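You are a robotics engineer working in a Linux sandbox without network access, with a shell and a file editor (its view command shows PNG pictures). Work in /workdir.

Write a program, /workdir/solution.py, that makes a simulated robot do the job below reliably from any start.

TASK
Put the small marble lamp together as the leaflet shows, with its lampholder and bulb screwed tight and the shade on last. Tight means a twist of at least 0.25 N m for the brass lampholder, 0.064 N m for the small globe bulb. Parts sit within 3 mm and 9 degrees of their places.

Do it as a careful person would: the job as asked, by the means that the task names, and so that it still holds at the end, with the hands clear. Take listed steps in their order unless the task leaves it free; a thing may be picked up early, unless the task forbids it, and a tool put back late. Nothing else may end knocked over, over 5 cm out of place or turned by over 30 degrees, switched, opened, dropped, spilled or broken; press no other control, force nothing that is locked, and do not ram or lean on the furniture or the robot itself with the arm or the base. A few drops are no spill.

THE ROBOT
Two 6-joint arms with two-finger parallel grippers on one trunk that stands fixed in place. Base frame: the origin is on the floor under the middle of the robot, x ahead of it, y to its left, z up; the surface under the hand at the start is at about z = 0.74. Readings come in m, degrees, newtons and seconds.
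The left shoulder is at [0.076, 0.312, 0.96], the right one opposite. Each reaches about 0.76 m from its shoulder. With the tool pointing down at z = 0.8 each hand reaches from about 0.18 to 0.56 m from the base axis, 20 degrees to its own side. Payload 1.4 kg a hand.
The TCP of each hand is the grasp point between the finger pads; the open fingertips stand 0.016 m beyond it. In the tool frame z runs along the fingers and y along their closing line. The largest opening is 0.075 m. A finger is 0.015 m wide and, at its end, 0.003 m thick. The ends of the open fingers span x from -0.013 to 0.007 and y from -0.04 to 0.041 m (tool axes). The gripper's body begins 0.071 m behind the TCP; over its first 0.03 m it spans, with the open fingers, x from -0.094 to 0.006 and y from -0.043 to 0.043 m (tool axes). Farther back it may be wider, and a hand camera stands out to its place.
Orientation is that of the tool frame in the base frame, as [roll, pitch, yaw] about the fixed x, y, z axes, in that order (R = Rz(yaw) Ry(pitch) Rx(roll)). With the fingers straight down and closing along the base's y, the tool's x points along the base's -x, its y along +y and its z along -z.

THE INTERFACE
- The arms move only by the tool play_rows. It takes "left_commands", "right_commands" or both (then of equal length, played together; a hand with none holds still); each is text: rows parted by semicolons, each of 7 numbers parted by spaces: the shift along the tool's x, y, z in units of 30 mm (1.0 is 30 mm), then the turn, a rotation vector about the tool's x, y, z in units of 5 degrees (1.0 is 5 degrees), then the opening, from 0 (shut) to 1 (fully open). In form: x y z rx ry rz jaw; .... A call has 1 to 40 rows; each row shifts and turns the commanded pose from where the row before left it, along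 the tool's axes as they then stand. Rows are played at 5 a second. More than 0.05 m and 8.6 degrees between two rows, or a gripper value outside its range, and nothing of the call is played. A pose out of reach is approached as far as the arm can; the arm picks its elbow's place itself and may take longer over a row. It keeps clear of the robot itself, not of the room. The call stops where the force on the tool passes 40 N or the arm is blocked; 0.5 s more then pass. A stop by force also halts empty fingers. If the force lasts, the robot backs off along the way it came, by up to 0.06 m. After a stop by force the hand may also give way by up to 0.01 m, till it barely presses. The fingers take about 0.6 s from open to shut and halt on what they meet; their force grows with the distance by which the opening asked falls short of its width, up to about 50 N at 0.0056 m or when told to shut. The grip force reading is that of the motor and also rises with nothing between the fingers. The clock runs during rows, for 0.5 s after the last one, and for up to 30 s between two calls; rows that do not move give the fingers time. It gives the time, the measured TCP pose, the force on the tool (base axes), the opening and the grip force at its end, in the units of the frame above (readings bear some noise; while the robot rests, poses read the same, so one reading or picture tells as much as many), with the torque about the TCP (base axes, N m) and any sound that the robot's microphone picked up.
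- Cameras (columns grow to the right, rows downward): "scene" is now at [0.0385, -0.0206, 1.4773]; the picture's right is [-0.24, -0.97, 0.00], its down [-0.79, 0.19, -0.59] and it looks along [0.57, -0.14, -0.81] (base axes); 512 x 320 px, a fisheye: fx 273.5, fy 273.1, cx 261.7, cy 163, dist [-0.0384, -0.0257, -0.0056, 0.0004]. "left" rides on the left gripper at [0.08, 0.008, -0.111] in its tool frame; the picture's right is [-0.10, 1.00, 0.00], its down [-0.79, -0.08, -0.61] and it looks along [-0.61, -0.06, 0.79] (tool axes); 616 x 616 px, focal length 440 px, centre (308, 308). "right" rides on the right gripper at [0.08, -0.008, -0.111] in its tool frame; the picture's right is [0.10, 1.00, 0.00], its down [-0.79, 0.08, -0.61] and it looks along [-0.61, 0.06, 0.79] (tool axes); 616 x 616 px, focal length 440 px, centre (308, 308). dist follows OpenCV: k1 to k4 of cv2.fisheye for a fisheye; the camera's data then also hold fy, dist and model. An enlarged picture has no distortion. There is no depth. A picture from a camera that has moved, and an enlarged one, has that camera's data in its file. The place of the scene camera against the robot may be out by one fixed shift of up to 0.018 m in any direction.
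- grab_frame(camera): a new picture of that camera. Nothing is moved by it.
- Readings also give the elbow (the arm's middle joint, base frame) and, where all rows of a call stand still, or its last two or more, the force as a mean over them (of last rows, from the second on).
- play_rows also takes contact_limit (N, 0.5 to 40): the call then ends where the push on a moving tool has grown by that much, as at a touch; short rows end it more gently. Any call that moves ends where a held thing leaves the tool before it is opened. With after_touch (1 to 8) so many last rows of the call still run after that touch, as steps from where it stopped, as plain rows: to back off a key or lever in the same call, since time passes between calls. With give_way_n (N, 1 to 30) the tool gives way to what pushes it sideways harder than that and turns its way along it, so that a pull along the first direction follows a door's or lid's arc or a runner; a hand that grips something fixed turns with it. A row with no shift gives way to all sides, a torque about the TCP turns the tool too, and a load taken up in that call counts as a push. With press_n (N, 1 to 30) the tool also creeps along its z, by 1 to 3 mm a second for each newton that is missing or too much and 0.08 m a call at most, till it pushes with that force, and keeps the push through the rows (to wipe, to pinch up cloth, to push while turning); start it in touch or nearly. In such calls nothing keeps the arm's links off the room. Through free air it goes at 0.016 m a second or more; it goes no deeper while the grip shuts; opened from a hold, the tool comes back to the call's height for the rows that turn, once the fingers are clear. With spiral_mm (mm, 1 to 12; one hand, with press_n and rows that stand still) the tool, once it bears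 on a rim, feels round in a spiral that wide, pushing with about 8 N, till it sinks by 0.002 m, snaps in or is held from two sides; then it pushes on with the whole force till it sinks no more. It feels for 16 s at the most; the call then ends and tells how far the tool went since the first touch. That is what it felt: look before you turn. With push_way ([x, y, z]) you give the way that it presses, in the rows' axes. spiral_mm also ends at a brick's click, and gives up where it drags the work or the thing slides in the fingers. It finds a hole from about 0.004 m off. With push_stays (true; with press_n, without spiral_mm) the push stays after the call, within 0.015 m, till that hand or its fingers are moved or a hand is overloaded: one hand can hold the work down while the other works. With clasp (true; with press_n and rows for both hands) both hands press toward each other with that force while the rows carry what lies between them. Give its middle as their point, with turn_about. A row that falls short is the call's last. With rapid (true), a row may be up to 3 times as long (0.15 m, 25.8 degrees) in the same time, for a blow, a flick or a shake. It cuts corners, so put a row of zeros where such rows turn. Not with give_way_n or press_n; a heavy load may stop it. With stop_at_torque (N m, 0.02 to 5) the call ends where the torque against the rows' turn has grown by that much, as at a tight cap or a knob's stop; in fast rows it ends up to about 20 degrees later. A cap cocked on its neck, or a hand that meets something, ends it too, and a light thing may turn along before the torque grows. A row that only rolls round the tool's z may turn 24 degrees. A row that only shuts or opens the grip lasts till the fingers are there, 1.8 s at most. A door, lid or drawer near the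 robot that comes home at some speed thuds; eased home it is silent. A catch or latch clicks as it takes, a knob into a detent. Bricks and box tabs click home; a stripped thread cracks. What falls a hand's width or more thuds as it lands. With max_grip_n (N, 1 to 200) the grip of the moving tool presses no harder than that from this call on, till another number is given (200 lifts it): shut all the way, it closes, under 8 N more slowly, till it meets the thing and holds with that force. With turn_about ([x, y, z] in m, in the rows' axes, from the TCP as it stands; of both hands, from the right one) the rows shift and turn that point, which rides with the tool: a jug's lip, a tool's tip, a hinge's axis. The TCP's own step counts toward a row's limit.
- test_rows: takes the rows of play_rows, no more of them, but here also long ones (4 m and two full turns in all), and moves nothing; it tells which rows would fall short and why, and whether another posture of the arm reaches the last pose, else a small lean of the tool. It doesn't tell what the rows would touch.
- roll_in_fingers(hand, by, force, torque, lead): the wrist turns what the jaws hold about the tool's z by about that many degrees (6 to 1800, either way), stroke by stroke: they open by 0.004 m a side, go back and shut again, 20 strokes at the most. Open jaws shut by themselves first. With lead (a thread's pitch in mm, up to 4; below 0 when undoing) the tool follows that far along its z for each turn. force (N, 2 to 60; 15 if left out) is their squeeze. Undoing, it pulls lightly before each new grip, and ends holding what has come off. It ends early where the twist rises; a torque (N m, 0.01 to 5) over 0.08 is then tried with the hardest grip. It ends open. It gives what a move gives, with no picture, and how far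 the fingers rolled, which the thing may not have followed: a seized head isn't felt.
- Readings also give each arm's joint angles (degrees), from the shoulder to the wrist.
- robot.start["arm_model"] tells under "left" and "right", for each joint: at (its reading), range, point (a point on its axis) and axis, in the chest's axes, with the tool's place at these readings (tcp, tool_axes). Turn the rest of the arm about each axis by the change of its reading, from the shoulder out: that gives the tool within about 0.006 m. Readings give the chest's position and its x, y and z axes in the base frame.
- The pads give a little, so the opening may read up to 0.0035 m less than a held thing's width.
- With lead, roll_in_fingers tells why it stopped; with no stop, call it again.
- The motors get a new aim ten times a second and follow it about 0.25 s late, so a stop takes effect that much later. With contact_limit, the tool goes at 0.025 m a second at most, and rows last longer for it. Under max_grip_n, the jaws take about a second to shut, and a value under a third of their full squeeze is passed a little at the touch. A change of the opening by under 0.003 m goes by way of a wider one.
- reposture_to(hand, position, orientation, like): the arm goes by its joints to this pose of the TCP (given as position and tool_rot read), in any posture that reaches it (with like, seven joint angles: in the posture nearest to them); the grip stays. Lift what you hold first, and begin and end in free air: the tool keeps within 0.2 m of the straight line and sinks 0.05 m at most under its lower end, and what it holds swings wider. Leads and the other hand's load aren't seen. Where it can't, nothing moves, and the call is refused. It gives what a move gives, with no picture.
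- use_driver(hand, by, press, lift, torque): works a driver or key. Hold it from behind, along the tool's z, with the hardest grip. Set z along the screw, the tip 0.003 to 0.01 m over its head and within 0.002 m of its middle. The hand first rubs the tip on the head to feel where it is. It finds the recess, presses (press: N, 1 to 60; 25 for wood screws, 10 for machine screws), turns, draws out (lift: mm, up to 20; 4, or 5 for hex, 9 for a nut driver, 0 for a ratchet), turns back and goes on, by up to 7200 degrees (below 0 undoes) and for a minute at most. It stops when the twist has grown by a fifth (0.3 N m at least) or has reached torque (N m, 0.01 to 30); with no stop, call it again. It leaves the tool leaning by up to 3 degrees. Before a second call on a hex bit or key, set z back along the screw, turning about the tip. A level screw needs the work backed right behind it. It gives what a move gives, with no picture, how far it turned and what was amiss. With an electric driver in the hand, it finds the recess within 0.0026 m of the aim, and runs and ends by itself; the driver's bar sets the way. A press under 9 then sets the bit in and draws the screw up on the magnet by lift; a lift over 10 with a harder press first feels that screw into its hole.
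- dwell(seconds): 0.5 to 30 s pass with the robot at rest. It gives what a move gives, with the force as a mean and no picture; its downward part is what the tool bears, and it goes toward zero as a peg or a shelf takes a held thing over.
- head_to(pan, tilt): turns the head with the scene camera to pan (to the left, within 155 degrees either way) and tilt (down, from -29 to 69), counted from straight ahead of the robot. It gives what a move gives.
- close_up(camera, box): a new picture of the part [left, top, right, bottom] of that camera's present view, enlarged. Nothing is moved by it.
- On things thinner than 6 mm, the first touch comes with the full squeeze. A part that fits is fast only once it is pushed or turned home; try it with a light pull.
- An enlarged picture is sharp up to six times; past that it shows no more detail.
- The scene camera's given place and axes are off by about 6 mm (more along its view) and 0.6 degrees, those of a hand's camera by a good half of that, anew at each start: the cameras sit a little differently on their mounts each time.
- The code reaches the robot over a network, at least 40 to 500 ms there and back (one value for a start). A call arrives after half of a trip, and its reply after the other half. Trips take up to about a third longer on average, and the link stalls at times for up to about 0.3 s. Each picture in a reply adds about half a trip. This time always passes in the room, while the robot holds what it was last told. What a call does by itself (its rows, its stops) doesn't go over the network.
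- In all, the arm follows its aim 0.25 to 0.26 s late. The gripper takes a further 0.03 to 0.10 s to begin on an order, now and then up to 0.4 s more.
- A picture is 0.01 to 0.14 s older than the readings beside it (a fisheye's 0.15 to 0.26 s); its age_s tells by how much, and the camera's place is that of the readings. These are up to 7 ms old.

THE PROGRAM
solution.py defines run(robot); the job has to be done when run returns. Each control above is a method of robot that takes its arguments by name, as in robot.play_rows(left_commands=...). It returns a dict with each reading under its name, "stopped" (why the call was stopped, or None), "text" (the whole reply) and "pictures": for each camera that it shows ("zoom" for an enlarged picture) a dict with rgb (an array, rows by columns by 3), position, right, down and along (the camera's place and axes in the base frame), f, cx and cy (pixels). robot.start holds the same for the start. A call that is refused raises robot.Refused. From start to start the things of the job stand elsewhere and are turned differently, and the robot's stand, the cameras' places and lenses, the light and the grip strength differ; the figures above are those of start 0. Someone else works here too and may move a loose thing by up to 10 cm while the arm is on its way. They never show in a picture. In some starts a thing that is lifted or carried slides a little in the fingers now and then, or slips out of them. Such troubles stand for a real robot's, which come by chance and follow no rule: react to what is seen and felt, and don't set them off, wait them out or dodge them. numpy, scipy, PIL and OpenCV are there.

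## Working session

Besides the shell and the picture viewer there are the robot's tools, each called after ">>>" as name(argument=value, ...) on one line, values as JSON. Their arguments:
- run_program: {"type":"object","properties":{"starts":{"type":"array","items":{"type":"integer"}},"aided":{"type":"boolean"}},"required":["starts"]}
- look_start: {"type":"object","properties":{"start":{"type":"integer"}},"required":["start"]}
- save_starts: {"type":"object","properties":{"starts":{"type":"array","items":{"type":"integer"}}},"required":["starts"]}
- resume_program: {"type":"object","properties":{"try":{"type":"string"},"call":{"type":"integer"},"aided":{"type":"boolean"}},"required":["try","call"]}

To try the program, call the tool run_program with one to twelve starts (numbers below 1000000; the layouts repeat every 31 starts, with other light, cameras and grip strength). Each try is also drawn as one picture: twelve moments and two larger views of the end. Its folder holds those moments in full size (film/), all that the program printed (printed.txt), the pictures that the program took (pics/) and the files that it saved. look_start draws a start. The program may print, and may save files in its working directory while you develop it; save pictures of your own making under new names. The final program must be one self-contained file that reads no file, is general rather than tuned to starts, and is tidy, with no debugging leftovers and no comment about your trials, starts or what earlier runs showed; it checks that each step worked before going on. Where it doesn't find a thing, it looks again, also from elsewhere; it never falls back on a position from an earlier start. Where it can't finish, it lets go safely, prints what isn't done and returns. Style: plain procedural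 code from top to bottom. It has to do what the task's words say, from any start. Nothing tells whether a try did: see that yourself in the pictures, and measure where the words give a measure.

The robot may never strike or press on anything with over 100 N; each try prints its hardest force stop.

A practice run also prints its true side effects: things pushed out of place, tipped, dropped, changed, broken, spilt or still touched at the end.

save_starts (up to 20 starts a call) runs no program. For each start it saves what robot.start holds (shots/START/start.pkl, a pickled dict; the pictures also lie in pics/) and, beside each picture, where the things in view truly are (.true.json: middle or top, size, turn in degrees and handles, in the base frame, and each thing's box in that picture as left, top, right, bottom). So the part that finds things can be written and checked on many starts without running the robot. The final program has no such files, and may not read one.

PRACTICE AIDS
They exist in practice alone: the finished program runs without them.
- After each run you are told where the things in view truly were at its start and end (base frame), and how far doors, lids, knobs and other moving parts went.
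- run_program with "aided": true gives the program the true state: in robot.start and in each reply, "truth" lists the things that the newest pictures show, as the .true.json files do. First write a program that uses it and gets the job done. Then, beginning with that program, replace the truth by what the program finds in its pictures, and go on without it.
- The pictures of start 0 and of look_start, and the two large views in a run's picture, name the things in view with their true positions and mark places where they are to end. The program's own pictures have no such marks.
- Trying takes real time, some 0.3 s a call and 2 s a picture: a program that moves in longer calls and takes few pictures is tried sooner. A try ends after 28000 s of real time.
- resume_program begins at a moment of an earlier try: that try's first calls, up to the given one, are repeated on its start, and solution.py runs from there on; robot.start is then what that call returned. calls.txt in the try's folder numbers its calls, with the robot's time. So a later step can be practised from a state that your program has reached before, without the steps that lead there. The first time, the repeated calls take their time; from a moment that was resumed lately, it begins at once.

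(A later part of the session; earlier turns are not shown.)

```bash
cd /workdir; cat src/80_job.py; cat tools/build.sh
```

```text
# ---------------------------------------------------------------- handling the parts

def holds(arm):
    return abs(arm["opening"] / MM + 1.5 - arm["hold"]["width"]) < 5 and arm["opening"] > 0.4 * MM


def check_hold(arm):
    if not holds(arm):
        raise RuntimeError(f"the {arm['hold']['kind']} isn't between the fingers as meant")


def check_look(w, arm, focus, **options):
    if look(w, arm, focus, **options) or screened(true_pose(arm), middle_of(focus), []) > 0.3:
        return
    move(w, arm, [arm["aim"]])
    if not look(w, arm, focus, **options):
        raise RuntimeError(f"the {focus['kind']}{' or the held part' if arm['held'] else ''} isn't where it should be")


def close_on(w, arm, part):
    set_jaw(w, arm, 0, max_grip_n=PARTS[part["kind"]]["force"])
    check_hold(arm)
    arm["held"] = part


def reach_for(w, parts):
    """Bring a hand over the one of these parts that is easiest to take. Returns the arm, the part and the grasp."""
    choices = [(*best_grasp(w, part, T), part, T) for part in parts for T in like_poses(part)]
    cost, arm, hold, grasp, part, part["T"] = min(choices, key=lambda entry: entry[0])
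    if np.isinf(cost):
        raise RuntimeError(f"no hand can take the {part['kind']}")
    w["tried"].append((arm["name"], part["T"] @ grasp))
    park(w, w[OTHER[arm["name"]]])
    arm["hold"], arm["jaw"] = hold, open_width(hold) - 0.015 * abs((part["T"] @ grasp)[2, 1])
    travel(w, arm, raised(part["T"] @ grasp, hold["hover"] * MM))
    return arm, part, grasp


def take(w):
    """Grip the next part, and lift it unless it is on the rod or in its thread already. Returns the arm."""
    kind = ORDER[w["done"]]
    if not things_of(w, kind):
        search(w, kind)
    parts = [part for part in things_of(w, kind) if on_lamp(w, part)] or things_of(w, kind)
    if not parts:
        raise RuntimeError(f"the {kind} isn't in sight")
    arm, part, grasp = reach_for(w, parts)
    for _ in range(3):
        if w["done"] not in w["troubles"] or on_lamp(w, part) or not lies_askew(w, arm, part):
            break
        arm, part, grasp = reach_for(w, parts)
    check_look(w, arm, part)
    settle(w, arm, raised(part["T"] @ grasp, arm["hold"]["hover"] * MM - 0.015), 2 * MM)
    if lower(w, arm, raised(part["T"] @ grasp, 3 * MM), 0.012, force=6) > 4 * MM:
        raise RuntimeError(f"the hand can't get down to the {kind}")
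    check_look(w, arm, part)
    settle(w, arm, part["T"] @ grasp)
    if rests(arm):
        bear_down(w, arm, 1.5)
    close_on(w, arm, part)
    arm["grip"], arm["load"], arm["aim"] = inv(true_pose(arm)) @ part["T"], PARTS[kind]["weight"], arm["read"]
    if kind == "shade" or not on_lamp(w, part):
        lift(w, arm, 0.085 if on_lamp(w, part) else 0.04)
        check_hold(arm)
    return arm


def put_down(w, arm):
    part, spot = arm["held"], best_spot(w, arm)
    travel(w, arm, raised(spot @ inv(arm["grip"]), 0.03))
    look(w, arm, part, from_head=True)
    settle(w, arm, raised(spot @ inv(arm["grip"]), 0.015), 2 * MM)
    lower(w, arm, raised(spot @ inv(arm["grip"]), -0.01), 0.004, guided=True, force=3.5)
    bear_down(w, arm, 0.3)
    let_go(w, arm, open_width(arm["hold"]))
    part["T"] = twisted(spot, twist_between(spot, part["T"], spot[:3, 3]) * [1, 1, 0, 0, 0, 1], spot[:3, 3])
    lift(w, arm, arm["hold"]["hover"] * MM)


def tool_for(w, arm, yaw, height):
    """Where the tool must be for the held part to stand on the lamp's axis."""
    return w["lamp"]["T"] @ upright(UP * height, yaw) @ inv(arm["grip"])


def line_up(w, arm, yaw):
    """Hold the part over the lamp, looking and correcting till a new look changes nothing."""
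    entry = ENTRY[w["done"]]
    travel(w, arm, tool_for(w, arm, yaw, entry + 0.022))
    for count in range(4):
        check_hold(arm)
        before = arm["held"]["T"]
        check_look(w, arm, w["lamp"], from_head=True)
        if arm["held"]["kind"] == "shade":
            see_spokes(w, arm["held"])
        change = twist_between(before, arm["held"]["T"], before[:3, 3])
        settle(w, arm, tool_for(w, arm, yaw, entry + 0.007), 1.3 * MM)
        if count and np.linalg.norm(change[:3]) < 1.5 * MM and abs(change[5]) < 2 * DEG:
            return


def rub_round(w, arm, yaw, radius, guided):
    """Press the held part lightly on what it has caught on, and take it once round the lamp's axis with a wiggle."""
    part, about = arm["held"], arm["held"]["T"][:3, 3]
    way = twist_between(arm["read"], reading_for(arm, tool_for(w, arm, yaw, height_of(part))), about)
    middle = twisted(arm["read"], way * (0.5 if guided else 1), about)
    arm["load"] = PARTS[part["kind"]]["weight"] - (2.2 if guided else 1.3)
    move(w, arm, [twisted(middle, radius * np.array([np.cos(a), np.sin(a), 0, 0, 0, 12 * np.sin(2 * a)]), about)
                  for a in np.arange(13) * np.pi / 6] + [middle])
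    arm["load"] = PARTS[part["kind"]]["weight"]


def hop(w, arm, yaw, grip, count):
    """Lift the held part off what it has caught on, and bring it over the next spot of a widening spiral."""
    height, angle = height_of(arm["held"]), count * 137.5 * DEG
    arm["aim"], arm["grip"] = arm["read"], grip @ pose(rot(UP * angle) @ [1.5 * MM * np.sqrt(count + 2), 0, 0])
    lift(w, arm, 5 * MM)
    settle(w, arm, tool_for(w, arm, yaw, height + 5 * MM), 1.3 * MM)


def slide_on(w, arm, yaw):
    """Lower the held part onto the lamp, as far as it goes without turning."""
    step, kind = w["done"], arm["held"]["kind"]
    rest = SEAT[step] + (THREADS[kind]["length"] if kind in THREADS else drop_of(step, inv(arm["grip"])))
    on_rod, stages = ENTRY[step] == ROD_TOP, [(ENTRY[step] - 0.008, 0.004, False)]
    if kind not in THREADS:
        stages += [(ENTRY[step] - 0.03, 0.007, on_rod), (rest + 0.006, 0.016 if on_rod else 0.008, on_rod)]
    for height, stride, guided in stages:
        grip, count = arm["grip"], 0
        while lower(w, arm, tool_for(w, arm, yaw, height), stride, guided) > 4 * MM:
            if count == (3 if kind == "bulb" else 12):
                raise RuntimeError(f"the {kind} doesn't go down")
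            if kind == "shade":
                hop(w, arm, yaw, grip, count)
            else:
                rub_round(w, arm, yaw, (2 + count % 4.5) * MM, guided)
            count += 1
    lower(w, arm, tool_for(w, arm, yaw, rest - 1 * MM), 0.004, guided=True)


def grip_anew(w, arm, yaw, first, height):
    """Open the fingers, swing them back round the part to the start of a stroke, and close them."""
    part = arm["held"]
    let_go(w, arm, open_width(arm["hold"]) - 0.004)
    move(w, arm, [reading_for(arm, tool_for(w, arm, turn, height)) for turn in [*np.linspace(yaw, first, 13), first]])
    for _ in range(3):
        settle(w, arm, tool_for(w, arm, first, height), 2.5 * MM)
        set_jaw(w, arm, 0, max_grip_n=PARTS[part["kind"]]["force"])
        if holds(arm):
            break
        let_go(w, arm, open_width(arm["hold"]) - 0.004)
        arm["grip"] = arm["grip"] @ pose(-UP * 2.5 * MM)
        lift(w, arm, 2.5 * MM)
    check_hold(arm)
    arm["held"] = part


def screw_in(w, arm, yaw):
    """Turn the held part clockwise, notch by notch and stroke by stroke, till the twist says that it is tight."""
    part, seat = arm["held"], SEAT[w["done"]]
    check_look(w, arm, w["lamp"], from_head=True)
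    if np.linalg.norm(part["T"][:2, 3] - w["lamp"]["T"][:2, 3]) > 5 * MM or lean_of(part["T"]) > 10 * DEG:
        rise_clear(w, arm)
        raise RuntimeError(f"the {part['kind']} has missed its thread")
    thread, height = THREADS[part["kind"]], min(height_of(part), seat + THREADS[part["kind"]]["length"])
    first, last = best_stroke(w, arm, yaw)
    twists = [0.05] * 5
    while min(*twists[-2:], np.mean(twists[-4:])) < min(np.median(twists), 0.2) + thread["tight"]:
        if height < seat - 1.5 * thread["pitch"]:
            raise RuntimeError(f"the {part['kind']} doesn't get tight")
        if yaw < last + 2 * DEG:
            grip_anew(w, arm, yaw, first, max(height, seat))
            yaw = first
        angle = min(yaw - last, NOTCH if twists[-1] < np.median(twists) + 0.09 else 3 * DEG)
        yaw, height, arm["load"] = yaw - angle, height - thread["pitch"] * angle / (2 * np.pi), -1.0
        move(w, arm, [reading_for(arm, tool_for(w, arm, yaw, max(height, seat)))])
        twists.append(arm["twist"])
    print(f"The {part['kind']} is tight: {twists[-1]:.2f} N m, against {np.median(twists):.2f} N m running free.")


def leave(w, arm, yaw):
    """Let go of the part on the lamp, see where it sits, and take the hand away."""
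    part = arm["held"]
    if part["kind"] not in THREADS:
        bear_down(w, arm, 0.5)
    let_go(w, arm, open_width(arm["hold"]))
    part["T"] = w["lamp"]["T"] @ upright(UP * SEAT[w["done"]], yaw)
    rise_clear(w, arm)
    check_look(w, arm, part, from_head=True)
    if part["kind"] == "shade":
        park(w, arm)
        see_spokes(w, part)


def rise_clear(w, arm):
    """Go straight up, till the hand and its load are above what stands near."""
    now = true_pose(arm)[:3, 3]
    near = [thing for thing in things_but(w, arm["held"]) if np.linalg.norm(thing["T"][:2, 3] - now[:2]) < 0.11]
    top = max([levels_of(thing).max() for thing in near if thing["kind"] != "leaflet"] + [TABLE + 0.02])
    lowest = min(now[2] - 0.02, levels_of(arm["held"]).min() if arm["held"] else np.inf)
    if lowest < top + 0.01:
        lift(w, arm, top + 0.015 - lowest)


def seated_part(w):
    """The part of the present step, if it has been seen in its place on the lamp."""
    for part in things_of(w, ORDER[w["done"]]):
        off = inv(raised(w["lamp"]["T"], SEAT[w["done"]])) @ part["T"]
        turned_right = part["kind"] != "shade" or abs(wrap(yaw_of(off), 120 * DEG)) < 6.5 * DEG
        if on_lamp(w, part) and abs(off[2, 3]) < 4 * MM and lean_of(off) < 4 * DEG and turned_right:
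            return part
    return None


def fit_part(w):
    """Bring the next part from wherever it is to its place on the lamp."""
    kind, arm = ORDER[w["done"]], next((w[hand] for hand in HANDS if w[hand]["held"]), None)
    if arm or kind in THREADS or not seated_part(w):
        arm = arm or take(w)
        for _ in range(3):
            if best_yaw(w, arm) is None and not on_lamp(w, arm["held"]):
                put_down(w, arm)
                arm = take(w)
        if on_lamp(w, arm["held"]):
            yaw = like_turn(kind, inv(w["lamp"]["T"]) @ arm["held"]["T"])
        else:
            yaw = best_yaw(w, arm)
            if yaw is None:
                raise RuntimeError(f"no hand can bring the {kind} to the lamp")
            line_up(w, arm, yaw)
        slide_on(w, arm, yaw)
        if kind in THREADS:
            screw_in(w, arm, yaw)
        leave(w, arm, yaw)
    part = seated_part(w)
    if not part:
        raise RuntimeError(f"the {kind} doesn't sit right")
    w["things"] = things_but(w, part)
    w["lamp"]["shape"] = w["lamp"]["shape"] + lifted(part["shape"], SEAT[w["done"]])
    w["done"], w["tried"] = w["done"] + 1, []


# ---------------------------------------------------------------- the job

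def back_off(w):
    """After a trouble: open the fingers unless they carry a part that is free to come along, and take the arms away."""
    for arm in (w[hand] for hand in HANDS):
        part = arm["held"]
        if part and (not holds(arm) or (on_lamp(w, part) and part["kind"] != "shade")):
            w["things"] = things_but(w, part)
            let_go(w, arm, open_width(arm["hold"]))
        elif not part and arm["jaw"] == 0:
            let_go(w, arm, arm["opening"] + 0.022)
        rise_clear(w, arm)
    for arm in (w[hand] for hand in HANDS):
        arm["adrift"] |= bool(w["troubles"]) and not parked(arm)
        park(w, arm)


def new_world(robot):
    w = {"robot": robot, "things": [], "scene": np.eye(4), "lamp": {"shape": SHAPES["foot"]}, "done": 0, "tried": [],
         "troubles": []}
    for hand in HANDS:
        w[hand] = new_arm(hand, robot.start)
    robot.head_to(pan=0, tilt=60)
    return w


def empty_hands(w):
    for arm in (w[hand] for hand in HANDS if w[hand]["held"]):
        put_down(w, arm)
        park(w, arm)


def assemble(w):
    """Go on with the lamp from wherever things stand. A part that gives trouble again is sought and taken anew."""
    kind, troubles = ORDER[w["done"]], w["troubles"].count(w["done"])
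    back_off(w)
    survey(w)
    for hand in HANDS[::-1]:
        if not w[hand]["calibrated"]:
            park(w, w[OTHER[hand]])
            calibrate(w, w[hand])
    if troubles in (3, 6, 9):
        empty_hands(w)
        w["things"] = things_but(w, *[part for part in things_of(w, kind) if not on_lamp(w, part)])
        search(w, kind)
    while w["done"] < len(ORDER):
        fit_part(w)


def attempt(w, work):
    try:
        work(w)
    except (RuntimeError, ValueError, w["robot"].Refused) as trouble:
        print(f"After {w['done']} of {len(ORDER)} parts: {trouble}.")
        w["troubles"].append(w["done"])


def run(robot):
    w = new_world(robot)
    while w["done"] < len(ORDER) and w["troubles"].count(w["done"]) < 12:
        attempt(w, assemble)
    for work in (back_off, empty_hands, back_off):
        attempt(w, work)
    print("The lamp is put together." if w["done"] == len(ORDER) else f"Not fitted: {', '.join(ORDER[w['done']:])}.")
#!/bin/bash
# build.sh [final | state.pkl] [extra.py]
cd /workdir
cat src/[1-8]*.py > solution.py
[ "$1" = final ] && exit
cat src/90_debug.py >> solution.py
for a in "$@"; do case $a in
*.pkl) python3 -c "import base64,zlib,sys;print('STATE=',repr(base64.b64encode(zlib.compress(open('$a','rb').read())).decode()))" >> solution.py; echo "STATE_NAME='$a'" >> solution.py;;
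*.py) cat $a >> solution.py;;
esac; done
python3 -c "exec(open('solution.py').read().replace('open(\"log.txt\", \"w\")','None'))"
```

```bash
cd /workdir; cat src/10_base.py src/15_parts.py src/20_shapes.py src/35_find.py; cat tools/off.py; cat src/x14.py
```

```text
"""Put the small marble lamp together with two soft arms, guided by model fits in the cameras' pictures.

Poses are 4 x 4 matrices in metres. A twist is [shift, rotation vector] about a given point.
The origin of a part is the middle of its underside.
"""
from itertools import product

import cv2
import numpy as np
from scipy.spatial import ConvexHull
from scipy.spatial.transform import Rotation

MM = 0.001
DEG = np.pi / 180
TABLE = 0.74
UP = np.array([0.0, 0.0, 1.0])
HANDS = ("left", "right")
SIDE = {"left": 1, "right": -1}
OTHER = {"left": "right", "right": "left"}


# ---------------------------------------------------------------- poses

def rot(vector):
    return cv2.Rodrigues(np.asarray(vector, float))[0]


def rotvec(R):
    return Rotation.from_matrix(R).as_rotvec()


def pose(p=(0, 0, 0), R=np.eye(3)):
    T = np.eye(4)
    T[:3, :3], T[:3, 3] = R, p
    return T


def upright(p, yaw=0.0):
    return pose(p, rot(UP * yaw))


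def inv(T):
    return pose(-T[:3, :3].T @ T[:3, 3], T[:3, :3].T)


def apply(T, points):
    return np.asarray(points, float) @ T[:3, :3].T + T[:3, 3]


def raised(T, height):
    return pose(UP * height) @ T


def twisted(T, twist, about):
    R = rot(twist[3:])
    return pose(about + twist[:3] - R @ about, R) @ T


def twist_between(A, B, about):
    """The twist that takes pose A to pose B."""
    D = B @ inv(A)
    return np.r_[apply(D, about) - about, rotvec(D[:3, :3])]


def yaw_of(T):
    return np.arctan2(-T[0, 1], T[1, 1])


def lean_of(T):
    return np.arccos(np.clip(T[2, 2], -1, 1))


def wrap(angle, period=2 * np.pi):
    return (angle + period / 2) % period - period / 2


def unit(v):
    return v / (np.linalg.norm(v, axis=-1, keepdims=True) + 1e-12)


def tool_axes(yaw, slant):
    """Fingers closing level, pointing toward the heading yaw, slanted away from straight down."""
    return rot(UP * yaw) @ np.diag([-1.0, 1.0, -1.0]) @ rot([0, -slant, 0])


# ---------------------------------------------------------------- the lamp

ORDER = ["taper", "band", "green", "band", "green", "band", "flared", "holder", "bulb", "shade"]
EXTRAS = ["leaflet", "foot", "tray", "ring"]
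SLABS = ["band", "green"]

# Heights over the table: of the tray's ridges, the foot's plate and the rod's top; of each part's underside
# where it ends up, and where it first meets the lamp.
RIDGE, PLATE, ROD_TOP = 0.015, 0.024, 0.191
SEAT = np.array([24, 84, 89, 103, 108, 122, 127, 177, 199, 193]) * MM
ENTRY = [ROD_TOP] * 8 + [0.215, 0.263]

# The turn that leaves a part the same (degrees); its weight and the force to grip it with (newtons); how far it
# tends to slide ahead between the fingers (millimetres) and to roll, pitch and swivel there (degrees).
PARTS = {kind: dict(zip(("alike", "weight", "force", "slide", "wobble"), row)) for kind, row in {
    "taper": (90, 2.8, 50, 3.0, (1, 3, 1)),
    "band": (90, 0.5, 30, 3.0, (0.8, 0.8, 0.8)),
    "green": (90, 0.4, 30, 3.0, (1, 2, 1)),
    "flared": (90, 2.2, 50, 3.0, (1, 3, 1)),
    "holder": (15, 1.5, 35, 3.0, (1, 3, 1)),
    "bulb": (15, 0.2, 20, 3.0, (4, 1.5, 4)),
    "shade": (120, 0.6, 25, 0.7, (2, 3, 6)),
}.items()}

# How to hold a part that rests at a certain tilt (millimetres, degrees). The hand stops to look at the hover
# height, then lays a point of the tool (pad) on a point of the part (spot), at one of the slants against the part.
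TIP, PAD = (6, 0, 16), (-2, 0, 7)
HOLDS = [dict(zip(("kind", "tilt", "width", "hover", "pad", "spot", "slants"), row)) for row in [
    ("taper", 0, 40, 45, TIP, (0, 0, 46), (-40, 75)),
    ("taper", 97.6, 45, 65, PAD, (0, 0, 35), (-150, 150)),
    ("band", 0, 38, 40, TIP, (-2, 0, 0.5), (0, 75)),
    ("band", 90, 38, 50, (3, 0, 12), (0, 0, 2.5), (0, 150)),
    ("green", 0, 36, 40, (0, 0, 12), (2, 0, 10), (-40, 75)),
    ("green", 90, 36, 50, (0, 0, 11), (0, 0, 7), (-150, 150)),
    ("flared", 0, 50, 45, PAD, (2, 0, 48), (-40, 75)),
    ("flared", 82, 47, 65, PAD, (0, 0, 32), (-150, 150)),
    ("flared", 180, 45, 65, PAD, (0, 0, 24), (80, 280)),
    ("holder", 0, 42, 42, (-1, 0, 11), (1.5, 0, 33.5), (-40, 75)),
    ("holder", 56.7, 42, 60, (-1, 0, 11), (0, 0, 33.5), (-40, 75)),
    ("holder", 112, 56, 65, PAD, (0, 0, 20.5), (80, 280)),
    ("holder", 180, 56, 60, PAD, (0, 0, 20.5), (80, 280)),
    ("bulb", 0, 40, 52, (-1, 0, 5), (0, 0, 44), (-40, 75)),
    ("bulb", 71.4, 40, 52, (-1, 0, 5), (0, 0, 44), (-130, 130)),
    ("shade", 0, 3, 52, (-10, 0, -10), (0, 74, 98), (0, 75)),
]]

# Length and pitch of the threads, and the twist (N m, beyond that of running free) at which they are left.
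THREADS = {"holder": {"length": 5.5 * MM, "pitch": 1.25 * MM, "tight": 0.3},
           "bulb": {"length": 8.7 * MM, "pitch": 2.8 * MM, "tight": 0.14}}


# ---------------------------------------------------------------- shapes (given in millimetres)

def solid(points_mm, seen=True, hides=True):
    """A convex piece: its face planes, and its edges with the normals of the two faces at each."""
    points = np.asarray(points_mm, float) * MM
    hull = ConvexHull(points)
    normals = hull.equations[:, :3]
    edges = [[*points[np.delete(hull.simplices[i], k)], normals[i], normals[j]]
             for i, around in enumerate(hull.neighbors) for k, j in enumerate(around)
             if seen and i < j and normals[i] @ normals[j] < 0.99999]
    middle = (points.min(0) + points.max(0)) / 2
    return {"points": points, "planes": np.unique(hull.equations.round(7), axis=0), "hides": hides,
            "edges": np.array(edges).reshape(-1, 4, 3), "middle": middle,
            "radius": np.linalg.norm(points - middle, axis=1).max()}


def square(*levels, **kind):
    """A piece of square section from (width, height) levels."""
    return solid([(a * w / 2, b * w / 2, z) for w, z in levels for a in (-1, 1) for b in (-1, 1)], **kind)


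def turned(*levels, **kind):
    """A round piece from (diameter, height) levels."""
    angles = np.arange(32) * np.pi / 16
    return solid([(d / 2 * np.cos(a), d / 2 * np.sin(a), z) for d, z in levels for a in angles], **kind)


def box(xs, ys, zs, **kind):
    return solid([(x, y, z) for x in xs for y in ys for z in zs], **kind)


def mark(section, width, z):
    """The outline of a hole or ring on a level face."""
    return section((width, z), (width - 0.1, z + 0.01), hides=False)


def wire(*points_mm):
    """A line that shows from every side."""
    points = np.asarray(points_mm, float) * MM
    return {"points": points, "hides": False, "edges": np.array([[a, b, UP, -UP] for a, b in zip(points, points[1:])])}


def lifted(shape, height):
    return [solid((piece["points"] + UP * height) / MM, len(piece["edges"]) > 0, piece["hides"]) for piece in shape]


def block(below, above, height):
    return [square((below, 0), (above, height)), mark(square, 13.3, height), mark(square, 13.3, -0.01)]


def shade_shape():
    wall = [solid([(r * np.cos(a), r * np.sin(a), z) for a in (k * np.pi / 8 - 0.02, (k + 1) * np.pi / 8 + 0.02)
                   for r in (72, 74.5) for z in (0, 89)], seen=False) for k in range(16)]
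    return wall + [turned((150, 0), (150, 90), hides=False), mark(turned, 58, 9), mark(turned, 47, 9)]


SHAPES = {
    "foot": [square((130, 0), (130, 24)), square((12, 24), (12, 172), (9, 176)), turned((7.8, 176), (7.8, 190))],
    "taper": block(52, 36, 60),
    "band": block(38, 38, 5),
    "green": block(36, 36, 14),
    "flared": block(36, 50, 50),
    "holder": [turned((31, 0), (31, 19)), turned((56, 19), (56, 22)), turned((43, 22), (43, 38)),
               mark(turned, 15.3, 38)],
    "bulb": [turned((8.5, 0.3), (13.9, 3.8), (13.9, 16)), turned((16.8, 15.6), (30.8, 32)),
             turned(*[(40 * np.cos(a * DEG), 44 + 20 * np.sin(a * DEG)) for a in range(-47, 86, 12)])],
    "shade": shade_shape(),
    "ring": [turned((52, 0), (52, 15)), mark(turned, 15, 15)],
    "tray": [box((-35, 35), (-105, 105), (0, 5))] + [box((-25, 25), (y - 11, y + 11), (5, 15)) for y in (-70, 0, 70)],
    "leaflet": [solid([(x, y, z) for y in (-210, 210) for x, z in ((-96, 2), (40, 265), (96, 0))])],
}

# Points on the foot's brass dot and on the shade's spokes, and on either side of them.
DOT = np.array([[(x, side, 24.5) for x in np.linspace(-48, -42, 30)] for side in (0, -13, 13)])
SPOKES = np.array([[rot(UP * turn * DEG) @ (x, side, 8) for turn in (0, 120, 240) for x in np.r_[33:70:2, 70:74.5:0.4]]
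                   for side in (0, -4, 4)])


# ---------------------------------------------------------------- finding things on the table

COLOUR = {"leaflet": "paper", "foot": "white", "shade": "linen", "tray": "yellow", "holder": "brass", "ring": "yellow",
          "taper": "white", "flared": "white", "bulb": "white", "green": "green", "band": "brass"}
YAWS = {"leaflet": range(-28, 29, 4), "tray": range(-90, 90, 6), "foot": range(-45, 45, 5),
        "shade": [0], "holder": [0], "ring": [0], "bulb": [0]}
FLAT = 0.01


def mosaic(views):
    """One wide view from enlarged pictures that the scene camera took from the same place."""
    f, size = 900.0, (1500, 720)
    rgb = np.zeros((*size[::-1], 3), np.float32)
    for view in sorted(views, key=lambda v: v["f"]):
        scale = f / view["f"]
        warp = np.c_[np.eye(2) * scale, np.array(size) / 2 - 0.5 - scale * view["c"]]
        inside = cv2.warpAffine(np.ones(view["rgb"].shape[:2], np.float32), warp, size) > 0.999
        rgb[inside] = cv2.warpAffine(view["rgb"], warp, size)[inside]
    read = views[0]["read"]
    picture = {"rgb": rgb, "position": read[:3, 3], "right": read[:3, 0], "down": read[:3, 1], "along": read[:3, 2],
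               "f": f, "cx": size[0] / 2, "cy": size[1] / 2}
    return dict(make_view(picture, views[0]["T"] @ inv(read)), arms=views[0]["arms"])


def table_grid(step):
    x, y = np.meshgrid(np.arange(0.15, 0.86, step), np.arange(-0.6, 0.6, step), indexing="ij")
    return np.dstack([x, y, np.full_like(x, TABLE)])


def colour_masks(view):
    """Which pixels show which material, judged against the table's colour. Glare is told by its soft borders."""
    pixels = project(view, table_grid(0.01)[8:45, 20:-20])
    table = np.median(sample(view["rgb"], pixels)[in_picture(view, pixels)], axis=0)
    around = cv2.medianBlur(view["rgb"][::4, ::4].astype(np.uint8), 51)
    here, around = (np.log((rgb + 4.0) / (table + 4)) for rgb in
                    (cv2.GaussianBlur(view["rgb"], (0, 0), 1), cv2.resize(around, view["rgb"].shape[1::-1])))
    glare = (np.abs(here - around).max(2) < 0.14) & (around[..., 1] < 0.35)
    red, yellow, light = here[..., 0] - here[..., 1], here[..., 1] - here[..., 2], here[..., 1]
    golden = yellow - (around[..., 1] - around[..., 2]).clip(-0.06, 0)
    return {"white": (red < -0.07) & (red > -0.25) & (yellow < -0.08) & (light > -0.1) & ~glare,
            "paper": (red < -0.07) & (light > 0.3),
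            "linen": (red < -0.035) & (red > -0.14) & (yellow > -0.03) & (yellow < 0.13) & (light > 0),
            "yellow": (yellow > 0.12) & (light > -0.2),
            "brass": ((golden > 0.28) & (light > -0.3)) | ((golden > 0.4) & (light > -0.7)),
            "green": (red < -0.23) & (light > -1)}


def silhouette(view, bodies):
    mask = np.zeros(view["rgb"].shape[:2], np.uint8)
    for body in bodies:
        for piece in body["shape"]:
            points = apply(body["T"], piece["points"])
            if piece["hides"] and apply(inv(view["T"]), points)[:, 2].min() > 0.01:
                cv2.fillConvexPoly(mask, cv2.convexHull(project(view, points).round().astype(np.int32)), 1)
    return mask


def grown(mask, pixels):
    return cv2.dilate(mask, np.ones((2 * pixels + 1, 2 * pixels + 1), np.uint8)) > 0


def in_the_open(view, screens):
    """The pixels that neither these bodies nor the robot cover."""
    return ~grown(silhouette(view, screens + [dict(body, T=view["T"] @ body["T"]) for body in view["arms"]]), 3)


def middle_of(body):
    points = np.concatenate([piece["points"] for piece in body["shape"]])
    return apply(body["T"], (points.min(0) + points.max(0)) / 2)


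def width_of(body):
    return max(np.ptp(piece["points"][:, 1]) for piece in body["shape"])


def levels_of(body):
    return np.concatenate([apply(body["T"], piece["points"])[:, 2] for piece in body["shape"]])


def resting(shape, tilt):
    """The pose in which the shape rests on the origin at this tilt (degrees)."""
    body = {"shape": shape, "T": pose(R=rot([0, tilt * DEG, 0]))}
    return pose([-middle_of(body)[0], 0, -levels_of(body).min()]) @ body["T"] if tilt else body["T"]


def height_of(body):
    return body["T"][2, 3] - TABLE


def slid(view, T, point, shift):
    """The pose moved on its level so that this point of it shifts by so many pixels."""
    ray = view["T"][:3, :3] @ np.r_[project(view, point) + shift - view["c"], view["f"]]
    eye = view["T"][:3, 3]
    return pose(eye + ray * (point[2] - eye[2]) / ray[2] - point) @ T


def coloured(view, body, screens, colours):
    """The share of the body's visible patch that has its colour; a hidden body passes."""
    inside = (silhouette(view, [body]) > 0) & in_the_open(view, screens)
    return ((inside & colours[COLOUR[body["kind"]]]).sum() + 20) / (inside.sum() + 20)


def likeness(view, body, screens, colour):
    """How well both the edges and the coloured patch bear the body out (0 to 1)."""
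    free, inside = in_the_open(view, screens), silhouette(view, [body])
    patch = colour & free & grown(inside, 11)
    inside = (inside > 0) & free
    share, count = support(view, body, screens)
    return share * min(count / 25, 1) * (patch & inside).sum() / ((patch | inside).sum() + 60)


def lay_on(view, body, screens, turns, reach):
    """Slide the body on its level by up to reach, trying these turns, till it lies best on the picture's edges."""
    middle, tries = middle_of(body), []
    pixels = reach * view["f"] / np.linalg.norm(middle - view["T"][:3, 3])
    for turn in turns:
        T = twisted(body["T"], np.r_[0, 0, 0, UP * turn], middle)
        points, ways = outline(view, dict(body, T=T), screens)
        if len(points):
            score, shift = best_shift(view, points, ways, pixels)
            tries.append((score, slid(view, T, points.mean(0), shift)))
    if tries:
        body["T"] = max(tries, key=lambda entry: entry[0])[1]
        level = firmness([10, 10, FLAT], [FLAT, FLAT, 8 if len(turns) > 1 else FLAT])
        adjust([view], [body], screens, [(body, None, body["T"], level)], middle_of(body))


def lift_onto(view, body, supports):
    """Bring a body that was found inside the supports up its line of sight, till it lies on them."""
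    middle = middle_of(body)
    points = apply(body["T"], np.concatenate([piece["points"] for piece in body["shape"]]))
    points, sight = points + (middle - points) * [0.15, 0.15, 0], view["T"][:3, 3] - middle
    while hidden(points + UP, points, supports).any():
        points, body["T"] = points + sight / sight[2] * MM, pose(sight / sight[2] * MM) @ body["T"]


def turns_to_try(kind, tilt):
    return np.array(range(0, 360, 10) if tilt % 180 else YAWS.get(kind, range(-45, 45, 9))) * DEG


def candidates(view, kind, colour, count):
    """Places on the table where a patch of that colour, and of a fitting size, shows as such a thing would."""
    points = max((piece["points"] for piece in SHAPES[kind]), key=lambda p: np.ptp(p[:, 1]))
    width, grid = min(np.ptp(points[:, 1]), 0.2), table_grid(0.004)
    pixels = project(view, grid + UP * points[:, 2].mean())
    covered = sample(colour.astype(np.uint8), pixels) * in_picture(view, pixels)
    narrow, wide = (cv2.GaussianBlur(covered.astype(np.float32), (0, 0), width / span) for span in (0.012, 0.005))
    share, patches, places = narrow - wide, cv2.connectedComponents(covered)[1], []
    while len(places) < count and share.max() > 0.08:
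        best = np.unravel_index(share.argmax(), share.shape)
        places.append(grid[best])
        share[np.linalg.norm(grid - grid[best], axis=2) < 0.8 * width] = 0
        share[grown((patches == patches[best]).astype(np.uint8), 2)] *= 0.7
    return places


def find(view, colours, kind, shape, known, tilt):
    """The best match, with its likeness, for a thing of this kind at this tilt that the known things don't explain."""
    colour = colours[COLOUR[kind]] & in_the_open(view, known)
    best = {"likeness": 0}
    for place in candidates(view, kind, colour, 3 if tilt or kind == "leaflet" else 6):
        thing = {"kind": kind, "shape": shape}
        for reach in (0.12, 0.03) if kind in ("leaflet", "tray", "shade", "foot") else (0.03,):
            thing["T"] = pose(place) @ resting(shape, tilt)
            lay_on(view, thing, known, turns_to_try(kind, tilt), reach)
            place = thing["T"][:3, 3]
        thing["likeness"] = likeness(view, thing, known, colour)
        best = max(best, thing, key=lambda entry: entry["likeness"])
    return best
import json,glob,pickle,sys,os
import numpy as np, cv2
np.set_printoptions(precision=4,suppress=True,linewidth=200)
for _f in sorted(glob.glob('/workdir/src/[1-8]*.py')): exec(compile(open(_f).read(),_f,'exec'))
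from mont import mont
def loadpic(path):
    path=path.replace('.png','')
    P=json.load(open(path+'.json'));P['rgb']=cv2.imread(path+'.png')[...,::-1]
    return P
KIND={'tall marble taper':'taper','brass band':'band','green marble block':'green','flared marble block':'flared','small linen lampshade':'shade','brass lampholder':'holder','small globe bulb':'bulb','marble lamp foot':'foot'}
def truth_bodies(things):
    out={}
    for t in things:
        if t['name'] in KIND:
            k=KIND[t['name']]
            out[(k,tuple(t['centre']))]={'kind':k,'shape':SHAPES[k],'T':upright([*t['centre'][:2],t['foot_top_z'][0]],t['yaw']*DEG)}
    return list(out.values())
def draw(view,bodies,screens=[],scale=1,col=(0,0,255),im=None):
    if im is None:
        im=np.ascontiguousarray(view['rgb'][...,::-1]).astype(np.uint8)
        if scale!=1: im=cv2.resize(im,None,fx=scale,fy=scale,interpolation=cv2.INTER_CUBIC)
    for b in bodies:
        p,_=outline(view,b,bodies+screens,4)
        for u,v in (project(view,p)+.5)*scale-.5: cv2.circle(im,(int(round(u*16)),int(round(v*16))),12,col,-1,cv2.LINE_AA,4)
    return im
def survey_pics(run):
    """lists of (scene, 6 zooms, following zooms) for every survey of a run"""
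    fs=sorted(glob.glob(f'/workdir/runs/{run}/pics/*.png'),key=lambda f:int(os.path.basename(f).split('_')[0]))
    return [fs[i:i+9] for i,f in enumerate(fs) if f.endswith('scene.png') and len(fs)>i+6 and all(g.endswith('zoom.png') for g in fs[i+1:i+7])]
def state(run,name):
    return pickle.load(open(glob.glob(f'/workdir/runs/{run}/state_{name}*.pkl')[0],'rb'))[0]
U6=np.repeat([MM,DEG],3)

@hook("picking_cost")
def _(f, w, arm, part, hold, tools):
    cost = f(w, arm, part, hold, tools)
    if part["kind"] == "band" and w["done"] == 3 and not w["tried"] and hold["spare"] == 8:
        cost = cost - 7 * (np.abs(tools[..., 0, 1]) > 0.9)
    return cost
```

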